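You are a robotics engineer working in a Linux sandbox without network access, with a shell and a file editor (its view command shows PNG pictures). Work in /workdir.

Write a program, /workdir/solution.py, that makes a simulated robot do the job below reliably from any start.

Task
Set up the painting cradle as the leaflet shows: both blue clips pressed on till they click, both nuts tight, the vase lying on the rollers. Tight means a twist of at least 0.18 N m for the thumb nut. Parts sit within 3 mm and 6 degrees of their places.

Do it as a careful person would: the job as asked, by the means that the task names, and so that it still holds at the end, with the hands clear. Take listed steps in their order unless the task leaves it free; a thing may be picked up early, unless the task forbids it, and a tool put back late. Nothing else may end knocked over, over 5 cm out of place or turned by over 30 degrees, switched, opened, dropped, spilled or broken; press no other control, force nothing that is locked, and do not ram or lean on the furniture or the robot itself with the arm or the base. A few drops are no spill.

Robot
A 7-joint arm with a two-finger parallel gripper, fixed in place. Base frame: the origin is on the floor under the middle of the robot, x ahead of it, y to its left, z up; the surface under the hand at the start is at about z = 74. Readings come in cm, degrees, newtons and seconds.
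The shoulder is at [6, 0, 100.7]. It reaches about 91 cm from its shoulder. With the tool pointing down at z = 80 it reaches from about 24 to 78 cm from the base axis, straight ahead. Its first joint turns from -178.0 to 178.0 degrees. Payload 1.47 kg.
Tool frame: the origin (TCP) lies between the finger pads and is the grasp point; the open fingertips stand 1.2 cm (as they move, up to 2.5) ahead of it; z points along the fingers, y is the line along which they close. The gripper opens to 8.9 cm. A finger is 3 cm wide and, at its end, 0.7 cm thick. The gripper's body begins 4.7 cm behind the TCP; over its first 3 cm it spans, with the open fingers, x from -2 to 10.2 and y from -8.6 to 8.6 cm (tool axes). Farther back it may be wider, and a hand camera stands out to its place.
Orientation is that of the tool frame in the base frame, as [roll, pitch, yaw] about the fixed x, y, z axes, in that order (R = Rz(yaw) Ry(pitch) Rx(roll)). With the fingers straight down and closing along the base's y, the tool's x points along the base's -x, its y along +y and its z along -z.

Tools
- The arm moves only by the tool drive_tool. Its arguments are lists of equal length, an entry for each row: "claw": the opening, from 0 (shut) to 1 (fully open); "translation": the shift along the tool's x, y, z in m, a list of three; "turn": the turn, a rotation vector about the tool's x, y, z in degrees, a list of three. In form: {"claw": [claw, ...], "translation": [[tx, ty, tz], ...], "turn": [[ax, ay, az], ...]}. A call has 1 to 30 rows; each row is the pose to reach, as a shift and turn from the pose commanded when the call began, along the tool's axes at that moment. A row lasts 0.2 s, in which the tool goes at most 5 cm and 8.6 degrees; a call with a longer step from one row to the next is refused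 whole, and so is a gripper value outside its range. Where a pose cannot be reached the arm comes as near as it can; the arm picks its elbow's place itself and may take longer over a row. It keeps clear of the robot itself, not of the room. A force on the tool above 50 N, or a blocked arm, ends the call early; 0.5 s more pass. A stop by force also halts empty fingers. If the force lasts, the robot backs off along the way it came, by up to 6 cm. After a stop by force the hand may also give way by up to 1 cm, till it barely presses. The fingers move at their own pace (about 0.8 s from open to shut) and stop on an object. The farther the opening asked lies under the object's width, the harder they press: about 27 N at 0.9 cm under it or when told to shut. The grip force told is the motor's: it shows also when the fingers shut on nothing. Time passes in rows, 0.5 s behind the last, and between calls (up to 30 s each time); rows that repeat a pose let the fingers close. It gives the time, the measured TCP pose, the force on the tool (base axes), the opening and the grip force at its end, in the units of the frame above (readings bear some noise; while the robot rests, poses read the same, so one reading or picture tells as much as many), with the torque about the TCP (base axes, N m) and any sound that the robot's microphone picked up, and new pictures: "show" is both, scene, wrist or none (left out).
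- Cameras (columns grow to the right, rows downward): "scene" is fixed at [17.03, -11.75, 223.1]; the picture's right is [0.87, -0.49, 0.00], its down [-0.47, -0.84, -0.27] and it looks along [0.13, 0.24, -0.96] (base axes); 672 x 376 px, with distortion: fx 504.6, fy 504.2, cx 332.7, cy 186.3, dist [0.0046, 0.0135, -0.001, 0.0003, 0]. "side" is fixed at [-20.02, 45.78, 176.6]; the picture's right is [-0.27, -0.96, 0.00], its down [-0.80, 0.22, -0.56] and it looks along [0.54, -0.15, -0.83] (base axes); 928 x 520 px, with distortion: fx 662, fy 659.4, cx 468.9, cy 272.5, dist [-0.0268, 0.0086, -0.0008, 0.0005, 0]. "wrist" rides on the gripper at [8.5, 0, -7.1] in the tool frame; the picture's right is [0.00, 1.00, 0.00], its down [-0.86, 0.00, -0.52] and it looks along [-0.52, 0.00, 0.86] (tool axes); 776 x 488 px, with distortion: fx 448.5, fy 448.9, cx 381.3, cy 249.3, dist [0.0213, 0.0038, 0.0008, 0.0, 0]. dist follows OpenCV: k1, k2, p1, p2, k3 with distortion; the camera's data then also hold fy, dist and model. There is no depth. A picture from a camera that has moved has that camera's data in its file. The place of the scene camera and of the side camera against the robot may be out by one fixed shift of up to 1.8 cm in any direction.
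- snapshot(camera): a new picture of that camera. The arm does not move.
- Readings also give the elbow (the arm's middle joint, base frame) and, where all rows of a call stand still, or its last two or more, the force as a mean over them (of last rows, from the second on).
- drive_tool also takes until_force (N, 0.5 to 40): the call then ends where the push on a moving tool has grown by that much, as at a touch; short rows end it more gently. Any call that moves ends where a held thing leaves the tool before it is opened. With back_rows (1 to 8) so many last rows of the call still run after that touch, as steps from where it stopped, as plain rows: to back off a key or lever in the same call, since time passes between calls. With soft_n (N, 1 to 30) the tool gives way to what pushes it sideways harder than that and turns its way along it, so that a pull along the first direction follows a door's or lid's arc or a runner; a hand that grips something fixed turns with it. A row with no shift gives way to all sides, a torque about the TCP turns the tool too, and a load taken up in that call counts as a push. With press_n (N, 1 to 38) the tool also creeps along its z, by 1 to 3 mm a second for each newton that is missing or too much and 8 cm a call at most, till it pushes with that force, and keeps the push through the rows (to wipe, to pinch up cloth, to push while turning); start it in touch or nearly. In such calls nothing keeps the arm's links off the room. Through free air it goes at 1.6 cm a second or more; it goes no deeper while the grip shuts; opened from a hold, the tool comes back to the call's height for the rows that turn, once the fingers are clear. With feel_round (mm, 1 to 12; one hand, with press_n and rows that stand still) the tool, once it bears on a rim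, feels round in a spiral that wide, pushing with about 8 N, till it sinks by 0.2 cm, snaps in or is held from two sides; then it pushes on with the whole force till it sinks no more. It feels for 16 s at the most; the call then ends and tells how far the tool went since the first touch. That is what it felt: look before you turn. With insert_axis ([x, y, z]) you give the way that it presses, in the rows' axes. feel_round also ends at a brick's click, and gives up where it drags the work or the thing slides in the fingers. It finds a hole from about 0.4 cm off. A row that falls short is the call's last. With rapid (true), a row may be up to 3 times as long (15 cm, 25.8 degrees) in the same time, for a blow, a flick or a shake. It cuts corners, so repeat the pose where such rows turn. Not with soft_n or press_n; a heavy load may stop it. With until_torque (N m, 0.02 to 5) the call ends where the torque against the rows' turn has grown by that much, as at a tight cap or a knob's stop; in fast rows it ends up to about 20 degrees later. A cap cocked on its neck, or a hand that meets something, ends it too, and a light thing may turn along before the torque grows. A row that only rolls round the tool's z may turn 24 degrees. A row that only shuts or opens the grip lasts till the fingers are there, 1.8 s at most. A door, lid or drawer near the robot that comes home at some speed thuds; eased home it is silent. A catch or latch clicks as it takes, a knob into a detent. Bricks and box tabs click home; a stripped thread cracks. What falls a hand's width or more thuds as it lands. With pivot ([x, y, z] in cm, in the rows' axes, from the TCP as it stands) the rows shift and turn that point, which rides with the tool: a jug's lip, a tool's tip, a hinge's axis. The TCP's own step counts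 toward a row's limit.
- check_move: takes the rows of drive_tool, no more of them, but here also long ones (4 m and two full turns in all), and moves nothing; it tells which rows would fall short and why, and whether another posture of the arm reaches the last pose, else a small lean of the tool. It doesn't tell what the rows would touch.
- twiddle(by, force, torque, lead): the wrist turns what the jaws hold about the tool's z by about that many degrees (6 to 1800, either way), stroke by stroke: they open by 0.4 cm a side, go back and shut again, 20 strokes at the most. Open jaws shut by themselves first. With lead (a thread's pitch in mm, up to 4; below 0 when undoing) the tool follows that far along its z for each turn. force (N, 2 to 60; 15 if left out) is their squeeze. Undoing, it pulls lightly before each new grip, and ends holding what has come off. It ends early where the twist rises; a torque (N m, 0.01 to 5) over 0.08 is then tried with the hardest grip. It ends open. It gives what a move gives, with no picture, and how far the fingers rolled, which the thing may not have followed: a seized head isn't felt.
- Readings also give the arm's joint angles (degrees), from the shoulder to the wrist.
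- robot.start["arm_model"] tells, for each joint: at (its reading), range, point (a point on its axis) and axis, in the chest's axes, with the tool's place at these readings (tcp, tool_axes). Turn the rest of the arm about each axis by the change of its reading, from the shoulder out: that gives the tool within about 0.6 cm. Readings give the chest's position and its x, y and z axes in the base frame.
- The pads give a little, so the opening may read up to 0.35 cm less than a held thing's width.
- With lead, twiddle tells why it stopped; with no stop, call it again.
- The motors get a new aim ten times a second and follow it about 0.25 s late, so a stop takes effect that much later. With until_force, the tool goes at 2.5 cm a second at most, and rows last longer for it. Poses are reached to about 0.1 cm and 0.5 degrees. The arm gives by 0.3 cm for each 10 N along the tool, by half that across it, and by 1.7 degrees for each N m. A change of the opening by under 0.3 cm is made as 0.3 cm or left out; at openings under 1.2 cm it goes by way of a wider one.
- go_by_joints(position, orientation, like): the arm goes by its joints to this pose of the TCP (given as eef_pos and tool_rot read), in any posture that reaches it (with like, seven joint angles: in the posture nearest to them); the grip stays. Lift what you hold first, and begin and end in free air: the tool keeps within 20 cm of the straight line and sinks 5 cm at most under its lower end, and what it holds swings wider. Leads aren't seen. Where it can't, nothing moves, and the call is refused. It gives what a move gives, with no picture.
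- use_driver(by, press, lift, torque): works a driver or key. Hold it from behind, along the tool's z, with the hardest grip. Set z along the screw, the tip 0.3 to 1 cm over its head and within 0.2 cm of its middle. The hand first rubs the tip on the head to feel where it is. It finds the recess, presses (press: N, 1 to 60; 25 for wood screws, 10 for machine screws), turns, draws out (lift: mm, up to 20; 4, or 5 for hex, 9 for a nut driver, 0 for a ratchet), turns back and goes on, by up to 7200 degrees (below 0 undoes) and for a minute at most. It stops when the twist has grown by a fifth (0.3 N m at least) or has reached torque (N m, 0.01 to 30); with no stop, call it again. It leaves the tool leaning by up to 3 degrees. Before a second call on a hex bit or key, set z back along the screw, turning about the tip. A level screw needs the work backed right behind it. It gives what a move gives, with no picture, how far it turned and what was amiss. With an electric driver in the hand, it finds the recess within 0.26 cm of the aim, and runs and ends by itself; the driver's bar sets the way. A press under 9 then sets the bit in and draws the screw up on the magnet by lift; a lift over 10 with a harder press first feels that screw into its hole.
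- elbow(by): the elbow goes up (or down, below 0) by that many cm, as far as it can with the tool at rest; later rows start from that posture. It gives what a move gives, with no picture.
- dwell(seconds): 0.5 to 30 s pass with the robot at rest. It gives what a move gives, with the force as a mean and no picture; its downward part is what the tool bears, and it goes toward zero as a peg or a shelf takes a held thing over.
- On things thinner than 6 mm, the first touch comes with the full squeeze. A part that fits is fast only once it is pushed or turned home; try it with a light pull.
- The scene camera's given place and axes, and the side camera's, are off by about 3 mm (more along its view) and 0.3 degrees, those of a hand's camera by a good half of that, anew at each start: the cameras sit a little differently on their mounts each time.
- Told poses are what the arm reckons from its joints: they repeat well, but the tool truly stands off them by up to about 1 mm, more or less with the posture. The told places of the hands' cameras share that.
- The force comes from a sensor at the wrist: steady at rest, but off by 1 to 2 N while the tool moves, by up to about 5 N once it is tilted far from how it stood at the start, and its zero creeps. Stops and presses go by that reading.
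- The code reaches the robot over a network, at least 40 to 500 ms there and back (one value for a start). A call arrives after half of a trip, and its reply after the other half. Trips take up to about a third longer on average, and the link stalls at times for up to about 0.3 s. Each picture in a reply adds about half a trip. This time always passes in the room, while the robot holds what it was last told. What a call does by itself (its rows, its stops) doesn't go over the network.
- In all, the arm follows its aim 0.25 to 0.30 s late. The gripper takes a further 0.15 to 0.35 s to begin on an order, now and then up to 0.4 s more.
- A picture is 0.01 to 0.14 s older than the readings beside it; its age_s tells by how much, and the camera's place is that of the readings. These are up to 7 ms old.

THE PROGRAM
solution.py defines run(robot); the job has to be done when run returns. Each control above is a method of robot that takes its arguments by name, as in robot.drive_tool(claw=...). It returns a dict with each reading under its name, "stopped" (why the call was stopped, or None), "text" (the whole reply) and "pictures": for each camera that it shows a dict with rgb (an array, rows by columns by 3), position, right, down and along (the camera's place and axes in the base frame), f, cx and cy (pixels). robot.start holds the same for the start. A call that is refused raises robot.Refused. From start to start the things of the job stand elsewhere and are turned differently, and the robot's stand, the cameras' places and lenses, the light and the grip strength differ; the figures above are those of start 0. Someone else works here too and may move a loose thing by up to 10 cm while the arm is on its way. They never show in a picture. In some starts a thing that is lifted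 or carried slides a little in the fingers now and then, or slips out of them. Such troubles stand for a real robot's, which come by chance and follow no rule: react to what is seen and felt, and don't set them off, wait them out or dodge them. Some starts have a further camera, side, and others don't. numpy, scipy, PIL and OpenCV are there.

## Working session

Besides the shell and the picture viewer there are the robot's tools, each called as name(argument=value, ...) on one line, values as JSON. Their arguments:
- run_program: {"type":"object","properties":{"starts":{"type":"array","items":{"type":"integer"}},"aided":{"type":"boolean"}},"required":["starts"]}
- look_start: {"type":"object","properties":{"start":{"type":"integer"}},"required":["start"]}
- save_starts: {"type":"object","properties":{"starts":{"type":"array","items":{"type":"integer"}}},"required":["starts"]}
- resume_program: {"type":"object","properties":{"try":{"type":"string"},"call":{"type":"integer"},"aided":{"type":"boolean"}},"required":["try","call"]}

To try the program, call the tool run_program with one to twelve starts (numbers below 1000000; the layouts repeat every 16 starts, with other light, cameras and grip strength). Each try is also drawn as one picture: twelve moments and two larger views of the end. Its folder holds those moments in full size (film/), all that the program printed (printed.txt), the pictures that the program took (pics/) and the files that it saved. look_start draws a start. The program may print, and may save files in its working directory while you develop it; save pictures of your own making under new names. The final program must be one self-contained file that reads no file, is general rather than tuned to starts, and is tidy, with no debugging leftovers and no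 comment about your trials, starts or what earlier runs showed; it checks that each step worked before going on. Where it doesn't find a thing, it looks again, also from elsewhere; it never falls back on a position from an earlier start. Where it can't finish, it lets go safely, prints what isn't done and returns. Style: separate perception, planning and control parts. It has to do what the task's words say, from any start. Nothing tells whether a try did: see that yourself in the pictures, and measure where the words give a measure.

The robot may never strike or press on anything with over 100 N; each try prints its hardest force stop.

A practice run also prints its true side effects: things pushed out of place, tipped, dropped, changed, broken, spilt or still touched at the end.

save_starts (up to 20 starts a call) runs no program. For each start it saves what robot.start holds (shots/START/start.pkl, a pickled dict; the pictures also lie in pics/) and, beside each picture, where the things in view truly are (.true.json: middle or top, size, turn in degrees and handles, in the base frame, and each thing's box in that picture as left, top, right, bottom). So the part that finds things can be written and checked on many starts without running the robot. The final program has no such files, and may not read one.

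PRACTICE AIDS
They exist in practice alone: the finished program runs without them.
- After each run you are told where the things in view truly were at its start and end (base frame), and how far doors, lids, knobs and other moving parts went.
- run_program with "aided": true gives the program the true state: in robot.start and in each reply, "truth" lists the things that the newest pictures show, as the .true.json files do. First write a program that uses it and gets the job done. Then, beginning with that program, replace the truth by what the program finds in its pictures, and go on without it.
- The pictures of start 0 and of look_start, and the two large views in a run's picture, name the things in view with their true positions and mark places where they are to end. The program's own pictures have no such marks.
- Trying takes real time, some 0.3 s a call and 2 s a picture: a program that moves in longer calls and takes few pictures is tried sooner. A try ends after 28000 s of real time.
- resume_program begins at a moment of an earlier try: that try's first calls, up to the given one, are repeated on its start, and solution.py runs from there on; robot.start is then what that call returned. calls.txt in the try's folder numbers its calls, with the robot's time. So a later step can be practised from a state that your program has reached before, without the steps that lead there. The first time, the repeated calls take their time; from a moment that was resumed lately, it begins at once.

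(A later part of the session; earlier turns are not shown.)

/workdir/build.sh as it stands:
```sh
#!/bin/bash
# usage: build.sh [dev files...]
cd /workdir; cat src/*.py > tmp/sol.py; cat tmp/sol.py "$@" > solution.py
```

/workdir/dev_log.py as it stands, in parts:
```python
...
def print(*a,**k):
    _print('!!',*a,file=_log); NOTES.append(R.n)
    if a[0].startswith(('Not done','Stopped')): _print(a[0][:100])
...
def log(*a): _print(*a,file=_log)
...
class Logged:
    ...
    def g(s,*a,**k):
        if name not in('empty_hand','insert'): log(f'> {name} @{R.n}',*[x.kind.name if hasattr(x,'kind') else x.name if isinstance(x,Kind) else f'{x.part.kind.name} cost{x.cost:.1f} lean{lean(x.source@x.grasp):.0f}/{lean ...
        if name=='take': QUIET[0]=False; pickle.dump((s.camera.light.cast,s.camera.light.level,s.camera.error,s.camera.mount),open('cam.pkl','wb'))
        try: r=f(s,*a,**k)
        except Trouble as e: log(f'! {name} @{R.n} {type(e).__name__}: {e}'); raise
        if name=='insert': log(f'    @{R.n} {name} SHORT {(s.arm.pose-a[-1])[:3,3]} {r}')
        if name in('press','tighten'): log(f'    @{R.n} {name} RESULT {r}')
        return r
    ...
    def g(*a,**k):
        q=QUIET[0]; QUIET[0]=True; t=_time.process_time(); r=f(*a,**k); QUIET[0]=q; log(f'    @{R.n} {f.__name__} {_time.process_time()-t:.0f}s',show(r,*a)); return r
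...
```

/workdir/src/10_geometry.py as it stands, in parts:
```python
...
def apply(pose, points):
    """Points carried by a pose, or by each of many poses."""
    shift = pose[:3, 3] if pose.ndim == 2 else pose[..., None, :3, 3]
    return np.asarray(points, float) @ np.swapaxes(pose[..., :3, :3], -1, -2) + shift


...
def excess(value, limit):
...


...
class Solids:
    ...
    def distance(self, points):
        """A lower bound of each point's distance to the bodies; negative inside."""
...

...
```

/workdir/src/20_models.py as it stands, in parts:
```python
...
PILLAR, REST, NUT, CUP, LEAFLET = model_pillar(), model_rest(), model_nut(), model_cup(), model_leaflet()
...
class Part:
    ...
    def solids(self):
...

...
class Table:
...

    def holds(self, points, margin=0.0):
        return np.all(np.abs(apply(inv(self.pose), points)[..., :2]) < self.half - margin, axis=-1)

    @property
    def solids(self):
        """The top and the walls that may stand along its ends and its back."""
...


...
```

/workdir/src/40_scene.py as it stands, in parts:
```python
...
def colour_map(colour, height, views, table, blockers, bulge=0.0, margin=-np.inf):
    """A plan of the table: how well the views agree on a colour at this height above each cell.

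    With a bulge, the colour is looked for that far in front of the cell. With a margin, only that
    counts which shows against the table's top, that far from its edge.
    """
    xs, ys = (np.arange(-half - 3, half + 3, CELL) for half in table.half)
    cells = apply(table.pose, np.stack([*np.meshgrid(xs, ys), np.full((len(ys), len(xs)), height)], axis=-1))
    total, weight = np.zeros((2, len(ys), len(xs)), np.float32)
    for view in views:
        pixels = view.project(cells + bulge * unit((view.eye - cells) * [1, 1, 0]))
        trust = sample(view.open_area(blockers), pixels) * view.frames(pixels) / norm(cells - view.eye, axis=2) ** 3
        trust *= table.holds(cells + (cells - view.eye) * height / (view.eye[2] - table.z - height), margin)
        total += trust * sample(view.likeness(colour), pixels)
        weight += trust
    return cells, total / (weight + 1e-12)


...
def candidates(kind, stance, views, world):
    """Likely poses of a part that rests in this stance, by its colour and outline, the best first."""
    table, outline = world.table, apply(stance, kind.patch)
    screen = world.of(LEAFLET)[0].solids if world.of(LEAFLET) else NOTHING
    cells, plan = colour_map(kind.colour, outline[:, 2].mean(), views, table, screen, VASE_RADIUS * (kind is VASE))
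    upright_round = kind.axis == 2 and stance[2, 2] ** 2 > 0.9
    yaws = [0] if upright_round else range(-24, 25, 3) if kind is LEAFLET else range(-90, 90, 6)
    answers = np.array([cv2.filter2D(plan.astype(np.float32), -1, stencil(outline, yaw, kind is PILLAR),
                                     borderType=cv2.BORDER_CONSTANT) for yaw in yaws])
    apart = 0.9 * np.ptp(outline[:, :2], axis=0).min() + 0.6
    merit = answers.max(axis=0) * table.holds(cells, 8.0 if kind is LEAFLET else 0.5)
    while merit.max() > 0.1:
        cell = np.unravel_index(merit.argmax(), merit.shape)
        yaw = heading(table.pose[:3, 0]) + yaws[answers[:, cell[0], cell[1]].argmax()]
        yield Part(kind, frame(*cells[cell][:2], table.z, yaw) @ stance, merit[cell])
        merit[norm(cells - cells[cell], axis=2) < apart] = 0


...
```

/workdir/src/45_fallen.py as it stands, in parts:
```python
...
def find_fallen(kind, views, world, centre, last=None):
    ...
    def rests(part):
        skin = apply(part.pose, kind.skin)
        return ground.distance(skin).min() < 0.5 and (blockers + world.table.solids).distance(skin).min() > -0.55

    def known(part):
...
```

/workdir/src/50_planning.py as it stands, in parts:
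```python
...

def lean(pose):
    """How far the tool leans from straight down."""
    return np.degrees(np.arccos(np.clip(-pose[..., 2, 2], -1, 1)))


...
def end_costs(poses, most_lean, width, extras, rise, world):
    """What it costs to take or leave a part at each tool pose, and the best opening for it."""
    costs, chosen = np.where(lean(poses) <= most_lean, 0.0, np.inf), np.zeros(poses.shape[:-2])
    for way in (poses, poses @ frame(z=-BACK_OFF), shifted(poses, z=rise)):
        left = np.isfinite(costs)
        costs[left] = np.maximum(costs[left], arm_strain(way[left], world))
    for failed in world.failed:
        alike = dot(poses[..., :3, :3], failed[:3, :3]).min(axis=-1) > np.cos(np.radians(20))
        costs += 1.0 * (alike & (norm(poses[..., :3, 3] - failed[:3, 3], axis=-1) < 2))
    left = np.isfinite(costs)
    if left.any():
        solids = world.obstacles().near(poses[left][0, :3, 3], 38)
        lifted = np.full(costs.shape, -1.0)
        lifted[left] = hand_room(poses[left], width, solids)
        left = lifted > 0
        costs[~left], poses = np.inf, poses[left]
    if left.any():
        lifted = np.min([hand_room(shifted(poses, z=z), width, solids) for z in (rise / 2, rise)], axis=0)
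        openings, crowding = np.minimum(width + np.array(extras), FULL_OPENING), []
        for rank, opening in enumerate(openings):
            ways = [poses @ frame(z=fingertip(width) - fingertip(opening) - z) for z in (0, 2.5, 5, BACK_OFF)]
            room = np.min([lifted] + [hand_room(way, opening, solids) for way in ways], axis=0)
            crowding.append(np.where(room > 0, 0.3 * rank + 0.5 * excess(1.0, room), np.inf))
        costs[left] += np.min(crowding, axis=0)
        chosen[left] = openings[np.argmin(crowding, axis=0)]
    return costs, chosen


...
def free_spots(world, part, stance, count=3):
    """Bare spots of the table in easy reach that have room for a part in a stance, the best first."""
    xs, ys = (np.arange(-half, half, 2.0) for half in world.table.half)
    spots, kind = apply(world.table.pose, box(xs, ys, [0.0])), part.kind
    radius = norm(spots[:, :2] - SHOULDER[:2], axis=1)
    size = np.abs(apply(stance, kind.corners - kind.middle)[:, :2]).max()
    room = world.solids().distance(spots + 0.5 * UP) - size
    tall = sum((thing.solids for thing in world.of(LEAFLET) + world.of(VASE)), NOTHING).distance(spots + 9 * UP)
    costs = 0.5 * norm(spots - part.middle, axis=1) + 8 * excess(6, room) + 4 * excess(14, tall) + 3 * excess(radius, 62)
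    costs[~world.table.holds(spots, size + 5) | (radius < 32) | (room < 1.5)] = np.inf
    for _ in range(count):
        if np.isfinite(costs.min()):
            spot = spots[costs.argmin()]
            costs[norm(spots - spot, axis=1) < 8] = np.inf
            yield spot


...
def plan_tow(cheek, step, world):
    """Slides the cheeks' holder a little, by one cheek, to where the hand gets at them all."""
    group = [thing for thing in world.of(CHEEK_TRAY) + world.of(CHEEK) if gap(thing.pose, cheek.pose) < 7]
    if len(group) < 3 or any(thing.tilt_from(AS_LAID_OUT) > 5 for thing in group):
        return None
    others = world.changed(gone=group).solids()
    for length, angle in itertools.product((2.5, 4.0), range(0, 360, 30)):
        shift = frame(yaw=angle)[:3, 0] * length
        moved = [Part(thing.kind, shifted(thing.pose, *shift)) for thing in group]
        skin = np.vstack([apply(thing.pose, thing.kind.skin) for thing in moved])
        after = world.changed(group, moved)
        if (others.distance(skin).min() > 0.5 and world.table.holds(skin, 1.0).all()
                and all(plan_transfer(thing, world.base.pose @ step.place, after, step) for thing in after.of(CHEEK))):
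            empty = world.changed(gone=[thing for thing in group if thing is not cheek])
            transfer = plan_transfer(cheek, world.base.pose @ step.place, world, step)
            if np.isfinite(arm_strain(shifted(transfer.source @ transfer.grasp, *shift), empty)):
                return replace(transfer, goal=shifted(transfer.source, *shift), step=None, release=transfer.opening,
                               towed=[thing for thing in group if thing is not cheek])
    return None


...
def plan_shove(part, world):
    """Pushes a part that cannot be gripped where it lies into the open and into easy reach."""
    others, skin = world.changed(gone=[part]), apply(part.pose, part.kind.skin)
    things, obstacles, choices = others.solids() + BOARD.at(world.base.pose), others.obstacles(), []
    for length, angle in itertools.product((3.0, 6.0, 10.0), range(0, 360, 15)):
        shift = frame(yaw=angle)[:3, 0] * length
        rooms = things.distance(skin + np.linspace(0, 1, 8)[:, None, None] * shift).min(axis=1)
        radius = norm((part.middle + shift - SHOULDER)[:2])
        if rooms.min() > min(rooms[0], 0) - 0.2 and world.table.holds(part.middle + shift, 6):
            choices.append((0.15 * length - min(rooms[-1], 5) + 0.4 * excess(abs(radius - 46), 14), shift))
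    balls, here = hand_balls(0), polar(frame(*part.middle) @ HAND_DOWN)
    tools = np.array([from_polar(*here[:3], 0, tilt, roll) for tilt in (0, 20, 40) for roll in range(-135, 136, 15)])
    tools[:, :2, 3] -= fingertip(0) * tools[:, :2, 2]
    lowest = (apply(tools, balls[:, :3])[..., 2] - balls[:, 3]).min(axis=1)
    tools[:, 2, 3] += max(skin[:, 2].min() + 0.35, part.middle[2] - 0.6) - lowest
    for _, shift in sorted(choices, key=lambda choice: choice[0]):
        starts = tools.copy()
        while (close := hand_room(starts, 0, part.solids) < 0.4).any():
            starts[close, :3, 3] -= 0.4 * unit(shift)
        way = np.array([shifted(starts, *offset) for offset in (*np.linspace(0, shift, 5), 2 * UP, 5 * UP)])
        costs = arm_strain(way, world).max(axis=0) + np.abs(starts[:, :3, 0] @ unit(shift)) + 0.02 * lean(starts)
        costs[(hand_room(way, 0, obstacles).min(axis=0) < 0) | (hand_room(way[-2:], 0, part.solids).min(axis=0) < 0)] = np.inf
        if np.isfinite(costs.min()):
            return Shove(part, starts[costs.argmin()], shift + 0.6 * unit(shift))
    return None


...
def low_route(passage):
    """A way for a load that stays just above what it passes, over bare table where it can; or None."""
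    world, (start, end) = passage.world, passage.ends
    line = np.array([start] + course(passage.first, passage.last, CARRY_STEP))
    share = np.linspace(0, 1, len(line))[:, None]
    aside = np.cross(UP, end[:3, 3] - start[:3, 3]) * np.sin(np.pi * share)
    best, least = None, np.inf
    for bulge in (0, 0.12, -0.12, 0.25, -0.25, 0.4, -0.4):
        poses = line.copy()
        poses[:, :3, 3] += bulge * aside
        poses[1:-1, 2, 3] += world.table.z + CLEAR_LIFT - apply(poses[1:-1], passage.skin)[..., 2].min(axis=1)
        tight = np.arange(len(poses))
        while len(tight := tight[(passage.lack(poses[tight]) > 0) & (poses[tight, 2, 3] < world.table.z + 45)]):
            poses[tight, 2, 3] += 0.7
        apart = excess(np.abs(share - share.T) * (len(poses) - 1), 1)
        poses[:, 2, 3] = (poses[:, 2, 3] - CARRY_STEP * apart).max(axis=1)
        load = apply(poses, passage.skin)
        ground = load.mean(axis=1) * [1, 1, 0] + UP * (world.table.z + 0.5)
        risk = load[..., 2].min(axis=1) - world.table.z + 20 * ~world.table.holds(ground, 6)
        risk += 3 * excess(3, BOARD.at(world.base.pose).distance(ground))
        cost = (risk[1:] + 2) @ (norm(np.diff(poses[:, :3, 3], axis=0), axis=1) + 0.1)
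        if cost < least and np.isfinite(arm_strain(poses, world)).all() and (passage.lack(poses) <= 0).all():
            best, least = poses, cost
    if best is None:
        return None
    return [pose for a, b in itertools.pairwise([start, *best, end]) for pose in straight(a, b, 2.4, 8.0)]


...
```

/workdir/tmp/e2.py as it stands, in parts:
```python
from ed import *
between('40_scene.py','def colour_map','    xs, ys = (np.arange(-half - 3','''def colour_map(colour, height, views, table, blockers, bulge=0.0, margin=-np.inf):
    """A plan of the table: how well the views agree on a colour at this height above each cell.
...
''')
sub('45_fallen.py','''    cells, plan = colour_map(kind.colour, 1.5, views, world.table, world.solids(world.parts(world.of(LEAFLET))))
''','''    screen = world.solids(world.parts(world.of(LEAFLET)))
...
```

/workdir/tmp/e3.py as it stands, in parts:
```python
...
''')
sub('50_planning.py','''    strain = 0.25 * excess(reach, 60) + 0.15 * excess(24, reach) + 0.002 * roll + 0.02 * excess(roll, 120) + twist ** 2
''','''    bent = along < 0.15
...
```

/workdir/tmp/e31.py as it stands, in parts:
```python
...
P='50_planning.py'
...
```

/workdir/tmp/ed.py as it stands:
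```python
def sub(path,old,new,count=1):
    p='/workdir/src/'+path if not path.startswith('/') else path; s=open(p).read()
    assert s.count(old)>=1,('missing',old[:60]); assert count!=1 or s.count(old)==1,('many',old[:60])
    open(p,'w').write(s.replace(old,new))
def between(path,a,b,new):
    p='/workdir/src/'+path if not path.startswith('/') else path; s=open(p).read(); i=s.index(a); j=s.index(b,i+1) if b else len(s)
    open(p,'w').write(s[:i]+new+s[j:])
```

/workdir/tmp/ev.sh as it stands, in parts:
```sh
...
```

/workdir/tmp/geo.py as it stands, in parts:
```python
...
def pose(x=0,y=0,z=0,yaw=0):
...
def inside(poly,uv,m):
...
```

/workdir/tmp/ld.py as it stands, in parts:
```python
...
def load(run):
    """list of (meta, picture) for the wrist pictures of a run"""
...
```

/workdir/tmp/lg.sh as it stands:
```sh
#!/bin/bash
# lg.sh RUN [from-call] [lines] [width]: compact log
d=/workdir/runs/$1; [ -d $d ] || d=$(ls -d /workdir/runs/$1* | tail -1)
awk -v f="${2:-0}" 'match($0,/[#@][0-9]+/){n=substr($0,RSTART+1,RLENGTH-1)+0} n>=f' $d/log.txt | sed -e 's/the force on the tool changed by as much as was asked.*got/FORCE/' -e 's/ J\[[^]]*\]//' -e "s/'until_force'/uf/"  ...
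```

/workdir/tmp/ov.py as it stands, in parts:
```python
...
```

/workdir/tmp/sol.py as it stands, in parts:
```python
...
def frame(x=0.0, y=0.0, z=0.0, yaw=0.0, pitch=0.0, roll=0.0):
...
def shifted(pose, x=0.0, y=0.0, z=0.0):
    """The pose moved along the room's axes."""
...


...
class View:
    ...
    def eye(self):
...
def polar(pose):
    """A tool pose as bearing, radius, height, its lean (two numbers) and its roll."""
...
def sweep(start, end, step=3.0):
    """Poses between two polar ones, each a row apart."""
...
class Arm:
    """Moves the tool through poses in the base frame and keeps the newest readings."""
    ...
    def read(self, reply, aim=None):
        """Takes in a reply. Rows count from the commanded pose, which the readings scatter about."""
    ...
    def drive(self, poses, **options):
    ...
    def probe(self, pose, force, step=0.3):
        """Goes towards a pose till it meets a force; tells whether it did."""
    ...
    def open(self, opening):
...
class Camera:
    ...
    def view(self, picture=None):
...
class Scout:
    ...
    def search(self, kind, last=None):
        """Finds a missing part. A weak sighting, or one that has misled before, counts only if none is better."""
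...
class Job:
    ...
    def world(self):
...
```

run_program(starts=[50,54,55,69,73,74], aided=true)

```text
start 50: the program ran to its end; ended at 5931 s after 1672 calls; force stops 0; side effects: cr cheek0 on the floor; picture: runs/032_start50/film.png
truly, at the start (base frame, cm): cradle base middle [47.0, 22.0, 79.0], turned -90.0 degrees; drip pan middle [45.4, -27.3, 74.9], turned 86.0 degrees; slotted cheek middle [59.5, 56.2, 78.0], turned -78.0 degrees; rubber roller middle [30.9, 42.1, 75.4], turned -67.0 degrees; rest pillar middle [37.1, -2.7, 76.9], turned -25.0 degrees; slotted cheek middle [60.7, 50.4, 78.0], turned -78.0 degrees; rubber roller middle [46.9, 50.3, 76.2], turned -76.0 degrees; rest pillar middle [47.6, 0.1, 76.9], turned -100.0 degrees; hand rest middle [30.4, 16.5, 74.6], turned -81.0 degrees; brush cup middle [77.2, -7.6, 76.4], turned -166.0 degrees; half painted vase middle [53.5, -5.3, 80.0], turned -86.0 degrees; keeper clip middle [50.0, 64.0, 74.9], turned 95.0 degrees; thumb nut middle [51.6, -13.5, 74.9], turned -114.0 degrees; keeper clip middle [54.4, 70.9, 74.9], turned 133.0 degrees; thumb nut middle [43.6, -7.7, 74.9], turned -162.0 degrees
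truly, at the end (base frame, cm): cradle base middle [47.0, 22.0, 79.0], turned -90.0 degrees; drip pan middle [49.2, 22.1, 75.9], turned 90.0 degrees; slotted cheek middle [24.0, -10.2, 3.2], turned 152.0 degrees; rubber roller middle [30.9, 42.1, 75.4], turned -67.0 degrees; rest pillar middle [37.1, -2.7, 76.9], turned -25.0 degrees; slotted cheek middle [49.2, 29.5, 78.2], turned -90.0 degrees; rubber roller middle [46.9, 50.3, 76.2], turned -76.0 degrees; rest pillar middle [47.6, 0.1, 76.9], turned -100.0 degrees; hand rest middle [30.4, 16.5, 74.6], turned -81.0 degrees; brush cup middle [77.2, -7.6, 76.4], turned -166.0 degrees; half painted vase middle [53.5, -5.3, 80.0], turned -86.0 degrees; keeper clip middle [50.0, 64.0, 74.9], turned 95.0 degrees; thumb nut middle [51.6, -13.5, 74.9], turned -114.0 degrees; keeper clip middle [54.4, 70.9, 74.9], turned 133.0 degrees; thumb nut middle [43.6, -7.7, 74.9], turned -162.0 degrees; roller holder middle [44.2, 49.6, 74.7], turned -76.0 degrees
Stopped: the slotted cheek could not be fitted
Not done: slotted cheek, rubber roller, rubber roller, keeper clip, keeper clip, rest pillar, rest p
notes [81, 116, 235, 246, 385, 532, 678, 824, 970, 1249, 1260, 1397, 1534, 1671, 1672]

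start 54: the program ran to its end; ended at 1114 s after 356 calls; force stops 0; side effects: none; picture: runs/032_start54/film.png
truly, at the start (base frame, cm): cradle base middle [37.7, 40.8, 79.0], turned 127.0 degrees; drip pan middle [62.9, 7.3, 74.9], turned 130.0 degrees; slotted cheek middle [21.7, 74.1, 78.0], turned -21.0 degrees; rubber roller middle [2.5, 55.6, 75.4], turned 159.0 degrees; rest pillar middle [69.6, 32.9, 76.9], turned -98.0 degrees; slotted cheek middle [27.3, 71.9, 78.0], turned -21.0 degrees; rubber roller middle [18.9, 59.9, 76.2], turned -46.0 degrees; rest pillar middle [54.4, 17.6, 76.9], turned -133.0 degrees; hand rest middle [18.4, 35.4, 74.6], turned -64.0 degrees; brush cup middle [32.1, 21.2, 76.4], turned 134.0 degrees; half painted vase middle [47.8, 13.9, 80.0], turned 77.0 degrees; keeper clip middle [6.8, 80.1, 74.9], turned -135.0 degrees; thumb nut middle [53.1, 25.7, 74.9], turned 49.0 degrees; keeper clip middle [5.6, 67.8, 74.9], turned -19.0 degrees; thumb nut middle [60.2, 22.9, 74.9], turned -146.0 degrees; leaflet middle [52.9, 55.8, 87.3], turned -45.0 degrees
truly, at the end (base frame, cm): cradle base middle [37.7, 40.8, 79.0], turned 127.0 degrees; drip pan middle [35.8, 39.6, 75.9], turned 127.0 degrees; slotted cheek middle [40.4, 33.5, 78.2], turned -53.0 degrees; rubber roller middle [37.6, 40.8, 79.6], turned 127.0 degrees; rest pillar middle [35.9, 53.4, 78.9], turned -95.0 degrees; slotted cheek middle [31.3, 45.4, 78.2], turned -53.0 degrees; rubber roller middle [34.1, 38.2, 79.6], turned -53.0 degrees; rest pillar middle [49.3, 35.7, 78.9], turned -116.0 degrees; hand rest middle [42.6, 44.4, 82.4], turned -53.0 degrees; brush cup middle [27.3, 48.1, 77.4], turned -156.0 degrees; half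 painted vase middle [35.9, 39.4, 82.7], turned 37.0 degrees; keeper clip middle [31.3, 45.4, 80.7], turned -53.0 degrees; thumb nut middle [36.0, 53.3, 83.9], turned 45.0 degrees; keeper clip middle [40.4, 33.5, 80.7], turned -53.0 degrees; thumb nut middle [49.3, 35.8, 83.9], turned -175.0 degrees; leaflet middle [52.9, 55.8, 87.3], turned -45.0 degrees
notes [241, 356]

start 55: the program ran to its end; ended at 973 s after 298 calls; force stops 0; side effects: none; picture: runs/032_start55/film.png
truly, at the start (base frame, cm): cradle base middle [47.0, 2.0, 79.0], turned -90.0 degrees; drip pan middle [35.7, -23.9, 74.9], turned -8.0 degrees; slotted cheek middle [61.0, 35.0, 78.0], turned -90.0 degrees; rubber roller middle [50.6, 50.0, 75.4], turned -20.0 degrees; rest pillar middle [27.6, -7.9, 76.9], turned 134.0 degrees; slotted cheek middle [61.0, 29.0, 78.0], turned -90.0 degrees; rubber roller middle [48.0, 30.9, 76.2], turned -109.0 degrees; rest pillar middle [56.0, -37.6, 76.9], turned -28.0 degrees; hand rest middle [32.8, 3.8, 74.6], turned -89.0 degrees; brush cup middle [73.7, -28.5, 76.4], turned 8.0 degrees; half painted vase middle [51.9, -22.3, 80.0], turned -5.0 degrees; keeper clip middle [30.8, 22.4, 74.9], turned 14.0 degrees; thumb nut middle [46.4, -34.7, 74.9], turned 12.0 degrees; keeper clip middle [63.0, 44.5, 74.9], turned -10.0 degrees; thumb nut middle [32.7, -37.1, 74.9], turned -161.0 degrees; roller holder middle [45.3, 31.8, 74.7], turned -109.0 degrees
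truly, at the end (base frame, cm): cradle base middle [47.0, 2.0, 79.0], turned -90.0 degrees; drip pan middle [49.2, 2.0, 75.9], turned -90.0 degrees; slotted cheek middle [49.3, 9.5, 78.2], turned -90.0 degrees; rubber roller middle [47.1, 1.9, 79.6], turned 90.0 degrees; rest pillar middle [40.8, -9.1, 78.9], turned 87.0 degrees; slotted cheek middle [49.3, -5.6, 78.2], turned -90.0 degrees; rubber roller middle [51.4, 1.9, 79.6], turned -90.0 degrees; rest pillar middle [40.8, 12.9, 78.9], turned 54.0 degrees; hand rest middle [40.8, 1.9, 82.4], turned -90.0 degrees; brush cup middle [51.0, -10.0, 77.4], turned -63.0 degrees; half painted vase middle [49.2, 2.1, 82.8], turned 180.0 degrees; keeper clip middle [49.3, 9.5, 80.7], turned -90.0 degrees; thumb nut middle [40.8, 13.0, 83.9], turned -155.0 degrees; keeper clip middle [49.3, -5.6, 80.7], turned -90.0 degrees; thumb nut middle [40.8, -9.0, 83.9], turned 137.0 degrees; leaflet middle [68.3, 3.2, 87.3], turned -87.0 degrees
notes [298]

start 69: the program ran to its end; ended at 1188 s after 379 calls; force stops 0; side effects: none; picture: runs/032_start69/film.png
truly, at the start (base frame, cm): cradle base middle [46.0, 27.6, 79.0], turned -45.0 degrees; drip pan middle [77.4, 6.4, 74.9], turned 19.0 degrees; slotted cheek middle [32.5, 60.8, 78.0], turned -45.0 degrees; rubber roller middle [21.8, 41.1, 76.2], turned -31.0 degrees; rest pillar middle [57.1, 9.0, 76.9], turned -166.0 degrees; slotted cheek middle [36.8, 56.6, 78.0], turned -45.0 degrees; rubber roller middle [26.8, 68.7, 75.4], turned 29.0 degrees; rest pillar middle [57.5, 2.0, 76.9], turned 147.0 degrees; hand rest middle [31.3, 18.3, 74.6], turned -39.0 degrees; brush cup middle [59.9, -3.2, 76.4], turned -29.0 degrees; half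 painted vase middle [81.3, 18.7, 80.0], turned 129.0 degrees; keeper clip middle [10.1, 38.2, 74.9], turned 55.0 degrees; thumb nut middle [63.1, 6.4, 74.9], turned -72.0 degrees; keeper clip middle [11.2, 59.3, 74.9], turned 114.0 degrees; thumb nut middle [46.8, 7.8, 74.9], turned 161.0 degrees; leaflet middle [61.8, 43.7, 87.3], turned -38.0 degrees
truly, at the end (base frame, cm): cradle base middle [45.9, 27.6, 79.0], turned -45.0 degrees; drip pan middle [47.4, 29.2, 75.9], turned -45.0 degrees; slotted cheek middle [42.2, 34.5, 78.2], turned -45.0 degrees; rubber roller middle [46.0, 27.5, 79.6], turned -45.0 degrees; rest pillar middle [33.8, 31.0, 78.9], turned -118.0 degrees; slotted cheek middle [52.9, 23.9, 78.2], turned -45.0 degrees; rubber roller middle [49.1, 30.8, 79.6], turned -45.0 degrees; rest pillar middle [49.3, 15.5, 78.9], turned 140.0 degrees; hand rest middle [41.6, 23.3, 82.4], turned -45.0 degrees; brush cup middle [57.3, 21.9, 77.4], turned -47.0 degrees; half painted vase middle [47.5, 29.2, 82.7], turned 45.0 degrees; keeper clip middle [52.9, 23.9, 80.7], turned -45.0 degrees; thumb nut middle [49.3, 15.4, 83.9], turned -144.0 degrees; keeper clip middle [42.2, 34.5, 80.7], turned 135.0 degrees; thumb nut middle [33.8, 31.0, 83.9], turned -103.0 degrees; leaflet middle [61.8, 43.7, 87.3], turned -38.0 degrees
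notes [152, 307, 379]

start 73: the program ran to its end; ended at 958 s after 305 calls; force stops 0; side effects: none; picture: runs/032_start73/film.png
truly, at the start (base frame, cm): cradle base middle [53.0, 27.6, 79.0], turned -45.0 degrees; drip pan middle [64.9, 7.0, 74.9], turned -148.0 degrees; slotted cheek middle [37.5, 64.6, 78.0], turned -39.0 degrees; rubber roller middle [18.4, 67.9, 75.4], turned -131.0 degrees; rest pillar middle [73.9, 17.2, 76.9], turned -111.0 degrees; slotted cheek middle [42.2, 60.9, 78.0], turned -39.0 degrees; rubber roller middle [35.3, 45.8, 76.2], turned -72.0 degrees; rest pillar middle [51.1, 3.6, 76.9], turned -35.0 degrees; hand rest middle [44.9, 16.1, 74.6], turned -44.0 degrees; brush cup middle [70.7, 1.1, 76.4], turned 28.0 degrees; half painted vase middle [79.2, -5.3, 80.0], turned -90.0 degrees; keeper clip middle [10.3, 48.5, 74.9], turned 147.0 degrees; thumb nut middle [38.8, 11.7, 74.9], turned 171.0 degrees; keeper clip middle [27.0, 30.8, 74.9], turned 12.0 degrees; thumb nut middle [81.3, 17.0, 74.9], turned 30.0 degrees; leaflet middle [69.3, 44.1, 87.3], turned -42.0 degrees
truly, at the end (base frame, cm): cradle base middle [53.0, 27.6, 79.0], turned -45.0 degrees; drip pan middle [54.5, 29.1, 75.9], turned 135.0 degrees; slotted cheek middle [59.8, 23.8, 78.2], turned -45.0 degrees; rubber roller middle [56.1, 30.6, 79.6], turned 135.0 degrees; rest pillar middle [56.4, 15.5, 78.9], turned -112.0 degrees; slotted cheek middle [49.3, 34.4, 78.2], turned -45.0 degrees; rubber roller middle [53.1, 27.6, 79.6], turned -45.0 degrees; rest pillar middle [40.8, 31.0, 78.9], turned 19.0 degrees; hand rest middle [48.7, 23.2, 82.4], turned -45.0 degrees; brush cup middle [64.3, 21.8, 77.4], turned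 3.0 degrees; half painted vase middle [54.4, 29.2, 82.8], turned -136.0 degrees; keeper clip middle [49.3, 34.4, 80.7], turned 135.0 degrees; thumb nut middle [40.9, 31.0, 83.9], turned -96.0 degrees; keeper clip middle [59.8, 23.8, 80.7], turned -45.0 degrees; thumb nut middle [56.4, 15.4, 83.9], turned 39.0 degrees; leaflet middle [69.3, 44.1, 87.3], turned -42.0 degrees
notes [305]

start 74: the program ran to its end; ended at 1012 s after 299 calls; force stops 0; side effects: none; picture: runs/032_start74/film.png
truly, at the start (base frame, cm): cradle base middle [49.1, -2.1, 79.0], turned 86.0 degrees; drip pan middle [34.9, -35.0, 74.9], turned 85.0 degrees; slotted cheek middle [62.6, 28.3, 78.0], turned -89.0 degrees; rubber roller middle [43.7, 23.5, 76.2], turned -90.0 degrees; rest pillar middle [44.4, -47.9, 76.9], turned -177.0 degrees; slotted cheek middle [62.6, 22.3, 78.0], turned -89.0 degrees; rubber roller middle [34.9, 22.5, 75.4], turned -80.0 degrees; rest pillar middle [33.1, -17.3, 76.9], turned -120.0 degrees; hand rest middle [32.9, -0.9, 74.6], turned -99.0 degrees; brush cup middle [45.8, -24.2, 76.4], turned 94.0 degrees; half painted vase middle [48.3, -36.0, 80.0], turned 143.0 degrees; keeper clip middle [49.6, 38.8, 74.9], turned -48.0 degrees; thumb nut middle [35.7, -24.6, 74.9], turned -96.0 degrees; keeper clip middle [35.2, 42.0, 74.9], turned 30.0 degrees; thumb nut middle [56.5, -34.9, 74.9], turned 21.0 degrees; roller holder middle [46.5, 23.5, 74.7], turned -90.0 degrees
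truly, at the end (base frame, cm): cradle base middle [49.1, -2.1, 79.0], turned 86.0 degrees; drip pan middle [46.9, -1.9, 75.9], turned 86.0 degrees; slotted cheek middle [47.4, 5.6, 78.2], turned -95.0 degrees; rubber roller middle [44.7, -1.7, 79.6], turned -94.0 degrees; rest pillar middle [56.1, 8.3, 78.9], turned -116.0 degrees; slotted cheek middle [46.4, -9.4, 78.2], turned -94.0 degrees; rubber roller middle [49.1, -2.1, 79.6], turned -94.0 degrees; rest pillar middle [54.4, -13.5, 78.9], turned -112.0 degrees; hand rest middle [55.2, -2.6, 82.4], turned -94.0 degrees; brush cup middle [46.0, 10.3, 77.4], turned -168.0 degrees; half painted vase middle [46.9, -2.0, 82.8], turned 176.0 degrees; keeper clip middle [46.4, -9.4, 80.7], turned -94.0 degrees; thumb nut middle [56.1, 8.4, 83.9], turned -70.0 degrees; keeper clip middle [47.4, 5.6, 80.7], turned 86.0 degrees; thumb nut middle [54.5, -13.5, 83.9], turned 5.0 degrees; leaflet middle [71.9, -3.0, 87.3], turned -90.0 degrees
notes [299]
```

```bash
cd /workdir; tmp/ev.sh 032 14 100; tmp/lg.sh 032_start50 70 40 190 | grep -v "^  #.* d[0-9]* .*g0\.[0-9] *$" | head -40
```

```text
== 032_start50
heard: thud | stopped in row 17: the held thing left the tool|@81 ! cheek: the part has left the fingers|@94 16s FOUND cheek [56.86 41.16 74.57] mytilt90 s0.74 err[-0.04 0.06 -0.03] -16.1 tilt90|@94 plan_step took 15s|@116 ! cheek: the part has left the fingers|heard: thud|@129 18s None|@161 18s FOUND cheek [58.95 51.59 75.25] mytilt90 s0.59 err[ 9.75 22.09 -2.95] 8.5 tilt0|@172 18s None|@183 18s None|@213 20s FOUND cheek [58.92 51.6 75.33] mytilt90 s0.58 err[ 9.72 22.1 -2.87] 8.5 tilt0|@224 18s None|@235 16s None|@235 ! cheek: the hand does not get at the cheek
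== 032_start54
@104 INHAND roller off[ 0.02 -0.03 0.28] tilt5 SLID|@228 INHAND pillar off[-0.05 0.06 0.45] tilt0 SLID|@241 ! pillar does not show where it was|@252 5s FOUND pillar [69.54 32.93 77.03] mytilt0 s0.90 confirmed err[-0.06 0.03 0.13] 0.0 tilt0
== 032_start55
@282 INHAND vase off[0.18 0.06 0.18] tilt90 SLID
== 032_start69
@52 INHAND pan off[-0.24 0.01 0.4 ] tilt0 SLID|@69 INHAND cheek off[-0.22 -0.02 0.22] tilt0 SLID|@85 INHAND cheek off[-0.08 0.01 0.33] tilt3 SLID|@152 ! clip: the part has left the fingers|@164 9s FOUND clip [11.26 59.11 75. ] mytilt0 s0.91 err[0.06 0.11 0.1 ] 0.4 tilt0|@307 INHAND vase off[-0.2 -0.07 0.14] tilt90 SLID|@307 ! vase: the base does not show where it was
== 032_start73

== 032_start74

  #70 d15 {uf: 8} t148 p[48.87,29.56,81.0] r[-179.9,-20.2,-0.2] F[0.3,-0.1,0.5] w1.2 g19.9 stopped in row 15: FORCE
    @70 insert SHORT [ 0.06 -0.05  0.04] True
    @73 check slotted cheek s0.68 n234 d[-0.02 -0.08 -0.   -0.    0.   -0.05] err[ 0.01 -0.01  0.08] -0.2 tilt0
> take @73 slotted cheek cost1.9 lean25/25 open3.8/2.6
    @76 sight slotted cheek s0.72 n222 d[-0.19 -0.03 -0.    0.   -0.   -0.1 ] err[-0.28 -0.    0.08] -0.3 tilt0
  #79 d1  t168 p[58.8,56.13,80.64] r[180.0,25.0,-168.2] F[0.0,0.5,-0.1] w1.2 g15.1 
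  #80 d7 {uf: 15} t171 p[58.78,56.14,83.64] r[179.9,25.0,-168.2] F[0.1,0.4,-0.6] w1.2 g25.3 
> put @80 slotted cheek cost1.9 lean25/25 open3.8/2.6
  #81 d21  t175 p[58.82,38.16,89.15] r[175.9,5.2,117.7] F[0.0,0.3,0.3] w0.8 g0.1 heard: thud | stopped in row 17: the held thing left the tool; the commanded pose is now the measured one
! put @81 Slipped: the part has left the fingers
!! slotted cheek: the part has left the fingers
> search @83 slotted cheek slotted cheek
> look_for @83 slotted cheek [58.8 38.7 86.6] slotted cheek
    @86 NEWPLACE slotted cheek [56.9, 41.1, 74.6] yaw-19.0 tilt90
    @94 review 0s ['slotted cheek']
    @94 find_fallen 16s FOUND slotted cheek [56.86 41.16 74.57] mytilt90 s0.74  err[-0.04  0.06 -0.03] -16.1 tilt90
    @94 plan_step took 15s
> take @94 slotted cheek cost3.2 lean0/0 open8.5/7.3
    @96 sight slotted cheek s0.63 n327 d[-0.03 -0.07 -0.    0.   -0.    0.03] err[-0.07 -0.01 -0.03] -16.1 tilt90
    @99 sight slotted cheek s0.56 n528 d[-0.04  0.06 -0.    0.   -0.    1.1 ] err[-0.11  0.05 -0.03] -15.0 tilt90
  #100 d1  t247 p[54.66,38.45,76.42] r[179.9,0.0,55.0] F[-0.1,0.3,0.1] w5.8 g19.5 
    @101 take slotted cheek s0.70 n477 d[ 0.13  0.03  0.   -0.    0.    0.  ] err[-0.04  0.02 -0.03] -6.0 tilt90
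  #102 d6 {uf: 15} t249 p[54.73,38.47,79.42] r[179.9,0.1,54.9] F[0.0,0.1,-0.4] w5.8 g19.1 
```

```bash
cd /workdir; tmp/lg.sh 032_start50 102 34 210; cd tmp; python ov.py 032_start50 $(python -c "
import pickle
print(*[m['n'] for m in pickle.load(open('/workdir/runs/032_start50/meta.pkl','rb')) if 100<m['n']<122][:6])") raw
```

```text
  #102 d6 {uf: 15} t249 p[54.73,38.47,79.42] r[179.9,0.1,54.9] F[0.0,0.1,-0.4] w5.8 g19.1 
> set_down @102 slotted cheek cost3.2 lean0/0 open8.5/7.3
  #103 d19  t254 p[50.13,14.82,82.31] r[180.0,0.1,41.7] F[0.1,0.1,-0.5] w5.8 g19.1 
  #104 d19  t258 p[40.22,-6.02,85.05] r[-179.9,-0.2,27.8] F[0.1,0.5,-0.5] w5.8 g19.2 
  #105 d18  t263 p[32.0,-17.08,79.45] r[-179.9,0.0,15.6] F[-0.1,0.3,-0.5] w5.8 g18.9 
  #106 d18 {uf: 5} t266 p[32.05,-17.12,76.51] r[-179.9,0.0,15.6] F[-0.1,0.4,0.2] w5.8 g19.6 stopped in row 17: FORCE
  #107 d1  t268 p[32.05,-17.12,76.51] r[-179.9,0.0,15.6] F[-0.1,0.4,0.0] w7.32 g0.0 
  #108 d6  t270 p[32.04,-17.15,83.51] r[-179.9,-0.1,15.6] F[0.0,0.2,-0.1] w7.32 g0.1 
> take @108 slotted cheek cost3.7 lean30/60 open8.5/7.3
  #109 d14  t277 p[41.98,-14.38,82.83] r[180.0,29.9,15.8] F[0.2,0.0,0.5] w8.53 g0.1 
    @110 NEWPLACE slotted cheek [35.5, -16.5, 74.6] yaw113.0 tilt90
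    @110 sight slotted cheek s0.59 n226 d[ 0.04  0.25 -0.    0.   -0.    0.75] err[0.04 0.25 0.08] -6.5 tilt90
  #111 d2  t278 p[41.45,-14.12,81.99] r[-180.0,29.9,16.8] F[0.2,-0.2,0.5] w8.53 g0.1 
  #112 d20 {uf: 8} t283 p[38.59,-15.05,76.76] r[-179.9,30.0,16.7] F[0.5,0.0,0.2] w8.53 g0.0 
  #113 d1  t285 p[38.6,-15.07,76.85] r[-179.9,30.0,16.7] F[0.3,0.1,0.6] w5.8 g19.2 
  #114 d6 {uf: 15} t286 p[38.7,-15.05,79.83] r[-180.0,29.9,16.7] F[0.1,0.0,0.1] w5.8 g18.8 
> set_down @114 slotted cheek cost3.7 lean30/60 open8.5/7.3
  #115 d17  t291 p[40.3,-20.95,84.0] r[138.0,-7.5,-56.2] F[0.1,0.0,0.0] w5.8 g18.7 
  #116 d17  t294 p[41.03,-27.03,84.8] r[179.5,-60.2,-129.9] F[0.7,0.1,0.9] w5.45 g0.1 stopped in row 17: the held thing left the tool; the commanded pose is now the measured one
! set_down @116 Slipped: the part has left the fingers
!! slotted cheek: the part has left the fingers
  #117 d1  t296 p[41.03,-27.04,84.79] r[179.8,-60.2,-130.1] F[0.9,0.0,0.9] w7.32 g0.1 heard: thud
  #118 d3  t297 p[41.02,-27.01,89.79] r[179.8,-60.1,-130.1] F[0.5,0.0,0.8] w7.32 g0.1 
> search @118 slotted cheek slotted cheek
> look_for @118 slotted cheek [ 39.4 -28.5  81.5] slotted cheek
  #119 d18  t301 p[32.5,-24.25,91.5] r[-158.4,-3.0,-162.1] F[0.1,0.6,0.2] w8.88 g0.0 
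    @120 NEWPLACE slotted cheek [24.0, -10.2, 3.2] yaw152.0 tilt0
  #121 d25  t307 p[49.07,-25.47,90.26] r[143.1,-19.6,-65.8] F[0.2,0.3,0.4] w8.88 g0.1 
  #123 d19  t311 p[36.78,-26.18,93.09] r[179.9,-31.1,-40.3] F[0.1,0.8,0.1] w8.88 g0.1 
  #124 elbow 0 {'by': 30} t312 p[36.75,-26.27,93.06] r[-180.0,-31.0,-40.3] F[0.0,0.8,-0.1] w8.88 g0.1 out of reach,approached as far as the arm can: row 1
  #126 d16  t316 p[43.8,-21.65,91.49] r[158.1,-2.8,8.0] F[-0.2,0.8,-0.1] w8.88 g0.0 
  #128 d20  t321 p[41.31,-21.68,91.93] r[-179.9,3.9,74.5] F[-0.3,0.4,-0.1] w8.88 g0.1 
    @129 review 0s ['slotted cheek']
    @129 find_fallen 18s Nonebash:  9608 Killed                     python ov.py 032_start50 $(python -c "
import pickle
print(*[m['n'] for m in pickle.load(open('/workdir/runs/032_start50/meta.pkl','rb')) if 100<m['n']<122][:6])") raw
```

```bash
cd /workdir/tmp; cat > t43.py <<'EOF'
import re,glob,collections,numpy as np
G=collections.defaultdict(list)
for f in sorted(glob.glob('/workdir/runs/0[23]*/log.txt')):
    run=f.split('/')[-2]
    if run<'024': continue
    L=open(f).read().split('\n'); kind=None; out=[]
    for i,l in enumerate(L):
        m=re.match(r'> take @\d+ ([a-z ]+) cost.*open([\d.]+)',l)
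        if m: kind=m.group(1); got=False
        m=re.search(r'drive 1  .* w([\d.]+) g([\d.]+)',l)
        if m and kind and not got and float(m.group(2))>1.5: G[kind].append((float(m.group(1)),float(m.group(2)))); got=True
        if l.startswith('! ') and 'Slipped' in l:
            s=[x for x in L[i:i+12] if x.startswith('> look_for')]
            t=[x for x in L[i:i+40] if ('NEWPLACE' in x or 'FOUND' in x) and kind.split()[-1] in x]
            if s and t:
                a=np.array(re.search(r'\[(.*?)\]',s[0]).group(1).split(),float); b=np.array(re.search(r'\[(.*?)\]',t[0]).group(1).replace(',',' ').split(),float)
                out.append(f'{kind.split()[-1]} h{a[2]-74:.0f} d{np.linalg.norm((a-b)[:2]):.0f}')
    if out: print(run,*out,sep='; ')
for k,v in G.items():
    v=np.array(v); print(k,len(v),'w',np.percentile(v[:,0],[0,10,50,90,100]).round(2),'g',np.percentile(v[:,1],[0,10,50,90]).round(1))
EOF
python t43.py; grep -n "Hold(" ../src/20_models.py | cut -c1-170
```

```text
027_start13; vase h1 d15; vase h13 d1
027_start4; cheek h9 d6
028_start36; cup h5 d3
029_start35; cheek h13 d4
030_start49; pillar h6 d8; rest h4 d0; rest h4 d0
030_start50; pan h10 d2; rest h13 d3; nut h4 d6
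030_start54; cheek h11 d4
032_start50; cheek h13 d3; cheek h8 d24
brush cup 25 w [3.47 3.47 3.57 3.6  3.61] g [ 5.3 16.4 18.1 18.9]
thumb nut 51 w [2.52 2.52 2.56 2.6  2.61] g [15.8 16.2 16.8 19.1]
drip pan 22 w [5.38 5.4  5.4  5.41 5.41] g [16.3 16.8 18.3 19.4]
slotted cheek 50 w [0.   1.2  1.2  1.22 5.8 ] g [ 6.4 16.5 17.3 19.2]
rubber roller 55 w [2.71 2.73 2.76 2.81 2.81] g [ 7.5  9.2 11.1 13.9]
keeper clip 43 w [1.91 1.91 1.95 1.98 7.6 ] g [16.3 17.8 18.4 18.9]
rest pillar 36 w [2.12 2.12 2.16 2.21 2.21] g [15.7 16.3 17.9 19. ]
hand rest 19 w [2.79 2.8  2.81 2.81 2.81] g [16.2 16.6 18.3 18.9]
vase 21 w [4.83 4.88 4.96 4.99 5.  ] g [16.  16.1 16.7 17.7]
16:    return [Hold((x, 0, z), width, 0.6 * (x != 0)) for x in (0, -aside, aside)]
82:                holds_along(1.45, 5.4, 3.2) + [Hold((x, 0, 0.9), 5.4, 1.0) for x in (-3.6, 3.6)],
97:    holds = holds_along(4.9, 1.2, 3.0) + [Hold((x, 0, top / 2), top, 1.0, 2) for x in (-3.4, -2, 2, 3.4)]
114:    holds = holds_along(1.45, 2.0, 2.2) + [Hold((0, 0, z), 7.6, 1.0, 0) for z in (1.45, 1.2)]
122:    holds = [Hold((0, 0, 4.9), 2.2), Hold((0, 0, 3.4), 2.2, 1.0)]
132:    holds = [Hold((x, 0, 0.7), 2.8) for x in (-4.5, 4.5)]       # from where the camera sees a hole
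138:    return Kind("thumb nut", "black", lathe(profile), [drum(profile)], [Hold((0, 0, 0.9), 2.54)], 2,
145:    holds = [Hold((0, 0, 3.9), 3.6), Hold((0, 0, 1.5), 3.6, 2.0)]
154:    vase = Kind("vase", "purple", paint, bodies, [Hold((0, 0, 5.8), 2 * VASE_RADIUS)], 2, circle(1.3, 2.2),
```

```bash
cd /workdir; sed -n '111,117p' runs/032_start50/calls.txt | cut -c1-250; cat > dev_x.py <<'EOF'

def run(robot):
    arm=Arm(robot); P=lambda p,r: frame(*p,r[2],r[1],r[0])
    arm.open(5.8-SQ); print(arm.width,arm.grip_force); arm.grip=5.8
    try:
        arm.probe(shifted(arm.aim,z=3),15,0.5)
        a,b=P([40.3,-20.95,84.0],[138.0,-7.5,-56.2]),P([41.03,-27.03,84.8],[179.5,-60.2,-129.9])
        for k in range(3):
            for g in (a,b):
                arm.drive(sweep(polar(arm.aim),polar(g))[:30]); print(k,arm.pose[:3,3].round(1),arm.width,arm.grip_force)
    except Trouble as t: print(t,arm.pose[:3,3].round(1),arm.width)
    robot.dwell(seconds=2)
SQ=0.14
EOF
./build.sh dev_x.py
```

```text
111 278.5 s drive_tool
112 283.1 s drive_tool
113 284.7 s drive_tool
114 286.5 s drive_tool
115 290.6 s drive_tool
116 294.3 s drive_tool
117 295.5 s drive_tool
```

resume_program(try="032_start50", call=112, aided=true)

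```text
start 50: the program ran to its end; ended at 297 s after 5 calls; force stops 0; side effects: cr cheek0 on the floor; picture: runs/033_start50/film.png
truly, at the start (base frame, cm): cradle base middle [47.0, 22.0, 79.0], turned -90.0 degrees; drip pan middle [45.4, -27.3, 74.9], turned 86.0 degrees; slotted cheek middle [59.5, 56.2, 78.0], turned -78.0 degrees; rubber roller middle [30.9, 42.1, 75.4], turned -67.0 degrees; rest pillar middle [37.1, -2.7, 76.9], turned -25.0 degrees; slotted cheek middle [60.7, 50.4, 78.0], turned -78.0 degrees; rubber roller middle [46.9, 50.3, 76.2], turned -76.0 degrees; rest pillar middle [47.6, 0.1, 76.9], turned -100.0 degrees; hand rest middle [30.4, 16.5, 74.6], turned -81.0 degrees; brush cup middle [77.2, -7.6, 76.4], turned -166.0 degrees; half painted vase middle [53.5, -5.3, 80.0], turned -86.0 degrees; keeper clip middle [50.0, 64.0, 74.9], turned 95.0 degrees; thumb nut middle [51.6, -13.5, 74.9], turned -114.0 degrees; keeper clip middle [54.4, 70.9, 74.9], turned 133.0 degrees; thumb nut middle [43.6, -7.7, 74.9], turned -162.0 degrees
truly, at the end (base frame, cm): cradle base middle [47.0, 22.0, 79.0], turned -90.0 degrees; drip pan middle [49.2, 22.1, 75.9], turned 90.0 degrees; slotted cheek middle [18.4, -30.5, 0.6], turned 157.0 degrees; rubber roller middle [30.9, 42.1, 75.4], turned -67.0 degrees; rest pillar middle [37.1, -2.7, 76.9], turned -25.0 degrees; slotted cheek middle [49.2, 29.5, 78.2], turned -90.0 degrees; rubber roller middle [46.9, 50.3, 76.2], turned -76.0 degrees; rest pillar middle [47.6, 0.1, 76.9], turned -100.0 degrees; hand rest middle [30.4, 16.5, 74.6], turned -81.0 degrees; brush cup middle [77.2, -7.6, 76.4], turned -166.0 degrees; half painted vase middle [53.5,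 -5.3, 80.0], turned -86.0 degrees; keeper clip middle [50.0, 64.0, 74.9], turned 95.0 degrees; thumb nut middle [51.6, -13.5, 74.9], turned -114.0 degrees; keeper clip middle [54.4, 70.9, 74.9], turned 133.0 degrees; thumb nut middle [43.6, -7.7, 74.9], turned -162.0 degrees
5.8 19.1
0 [ 40.3 -20.9  84. ] 5.8 18.4
the part has left the fingers [ 41.1 -27.   84.8] 5.68
```

```bash
cd /workdir/tmp; export OMP_NUM_THREADS=1 OPENBLAS_NUM_THREADS=1; cat > e4.py <<'EOF'
from ed import *
sub('20_models.py','''    def holds(self, points, margin=0.0):
        return np.all(np.abs(apply(inv(self.pose), points)[..., :2]) < self.half - margin, axis=-1)
''','''    def inside(self, points):
        """How far points lie inside its edge."""
        return (self.half - np.abs(apply(inv(self.pose), points)[..., :2])).min(axis=-1)
''')
sub('40_scene.py','''        trust *= table.holds(cells + (cells - view.eye) * height / (view.eye[2] - table.z - height), margin)
''','''        trust *= table.inside(cells + (cells - view.eye) * height / (view.eye[2] - table.z - height)) > margin
''')
sub('40_scene.py','table.holds(cells, 8.0 if kind is LEAFLET else 0.5)','(table.inside(cells) > (8.0 if kind is LEAFLET else 0.5))')
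sub('50_planning.py','''    costs[~world.table.holds(spots, size + 5) | (radius < 32) | (room < 1.5)] = np.inf
''','''    costs += 2.5 * excess(18, world.table.inside(spots))
    costs[(world.table.inside(spots) < size + 5) | (radius < 32) | (room < 1.5)] = np.inf
''')
sub('50_planning.py','world.table.holds(skin, 1.0).all()','world.table.inside(skin).min() > 1')
sub('50_planning.py','world.table.holds(part.middle + shift, 6):','world.table.inside(part.middle + shift) > 6:')
sub('50_planning.py','''        risk = load[..., 2].min(axis=1) - world.table.z + 20 * ~world.table.holds(ground, 6)
''','''        risk = load[..., 2].min(axis=1) - world.table.z + 2 * brink(poses, world)
''')
sub('50_planning.py','''def lean(pose):''','''def brink(poses, world):
    """How near to the table's edge a part would come that slid out along the fingers at each pose."""
    return excess(12, world.table.inside(apply(poses, [0, 0, 22.0])))


def lean(pose):''')
sub('50_planning.py','''    for failed in world.failed:
        alike''','''    costs += 0.1 * brink(poses, world)
    for failed in world.failed:
        alike''')
sub('45_fallen.py','''        return ground.distance(skin).min() < 0.5 and (blockers + world.table.solids).distance(skin).min() > -0.55
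''','''        return (ground.distance(skin).min() < 0.5 and world.solids().distance(part.middle) > -0.2
                and (blockers + world.table.solids).distance(skin).min() > -0.55)
''')
EOF
python e4.py; cd ..; grep -n "\.holds(" src/*.py; sed -n '/^def apply/,/^def gap/p' src/10_geometry.py; sed -n '/^def model_cheek_tray/,/^def model_pillar/p;/^def model_roller_tray/,/^$/p' src/20_models.py | grep -n "Kind\|box" ; grep -n "holder" -B6 src/20_models.py | grep -v '"""' | head -40
```

```text
def apply(pose, points):
    """Points carried by a pose, or by each of many poses."""
    shift = pose[:3, 3] if pose.ndim == 2 else pose[..., None, :3, 3]
    return np.asarray(points, float) @ np.swapaxes(pose[..., :3, :3], -1, -2) + shift


def unit(vectors):
    return vectors / (norm(vectors, axis=-1, keepdims=True) + 1e-12)


def dot(a, b):
    return np.sum(a * b, axis=-1)


def excess(value, limit):
    return np.maximum(value - limit, 0.0)


def heading(vector):
    return np.degrees(np.arctan2(vector[1], vector[0]))


def wrap(angle):
    return (angle + 180.0) % 360.0 - 180.0


def gap(a, b):
169-
170-
171-BASE, PAN, CHEEK, ROLLER, CLIP = model_base(), model_pan(), model_cheek(), model_roller(), model_clip()
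172-PILLAR, REST, NUT, CUP, LEAFLET = model_pillar(), model_rest(), model_nut(), model_cup(), model_leaflet()
173-VASE, GLASS = model_vase()
174-BOARD = Solids.around([box((-15, 15), (-8.5, 8.5), (0, BASE_TOP))])     # the base without its pockets
175:ROLLER_TRAY = model_tray("roller holder", "beech red", 7.6, 5.2, 1.4)
176:CHEEK_TRAY = model_tray("cheek holder", "beech", 5.77, 5.57, 2.0)
--
277-
278-@dataclass
279-class World:
281-    table: Table
282-    base: Part = None
283:    things: list = field(default_factory=list)      # loose parts, holders, the leaflet
--
305-
306-    def lose(self, part):
307-        self.things.remove(part)
308-        self.lost.append(part)
309-
310-    def screens(self, without=()):
```

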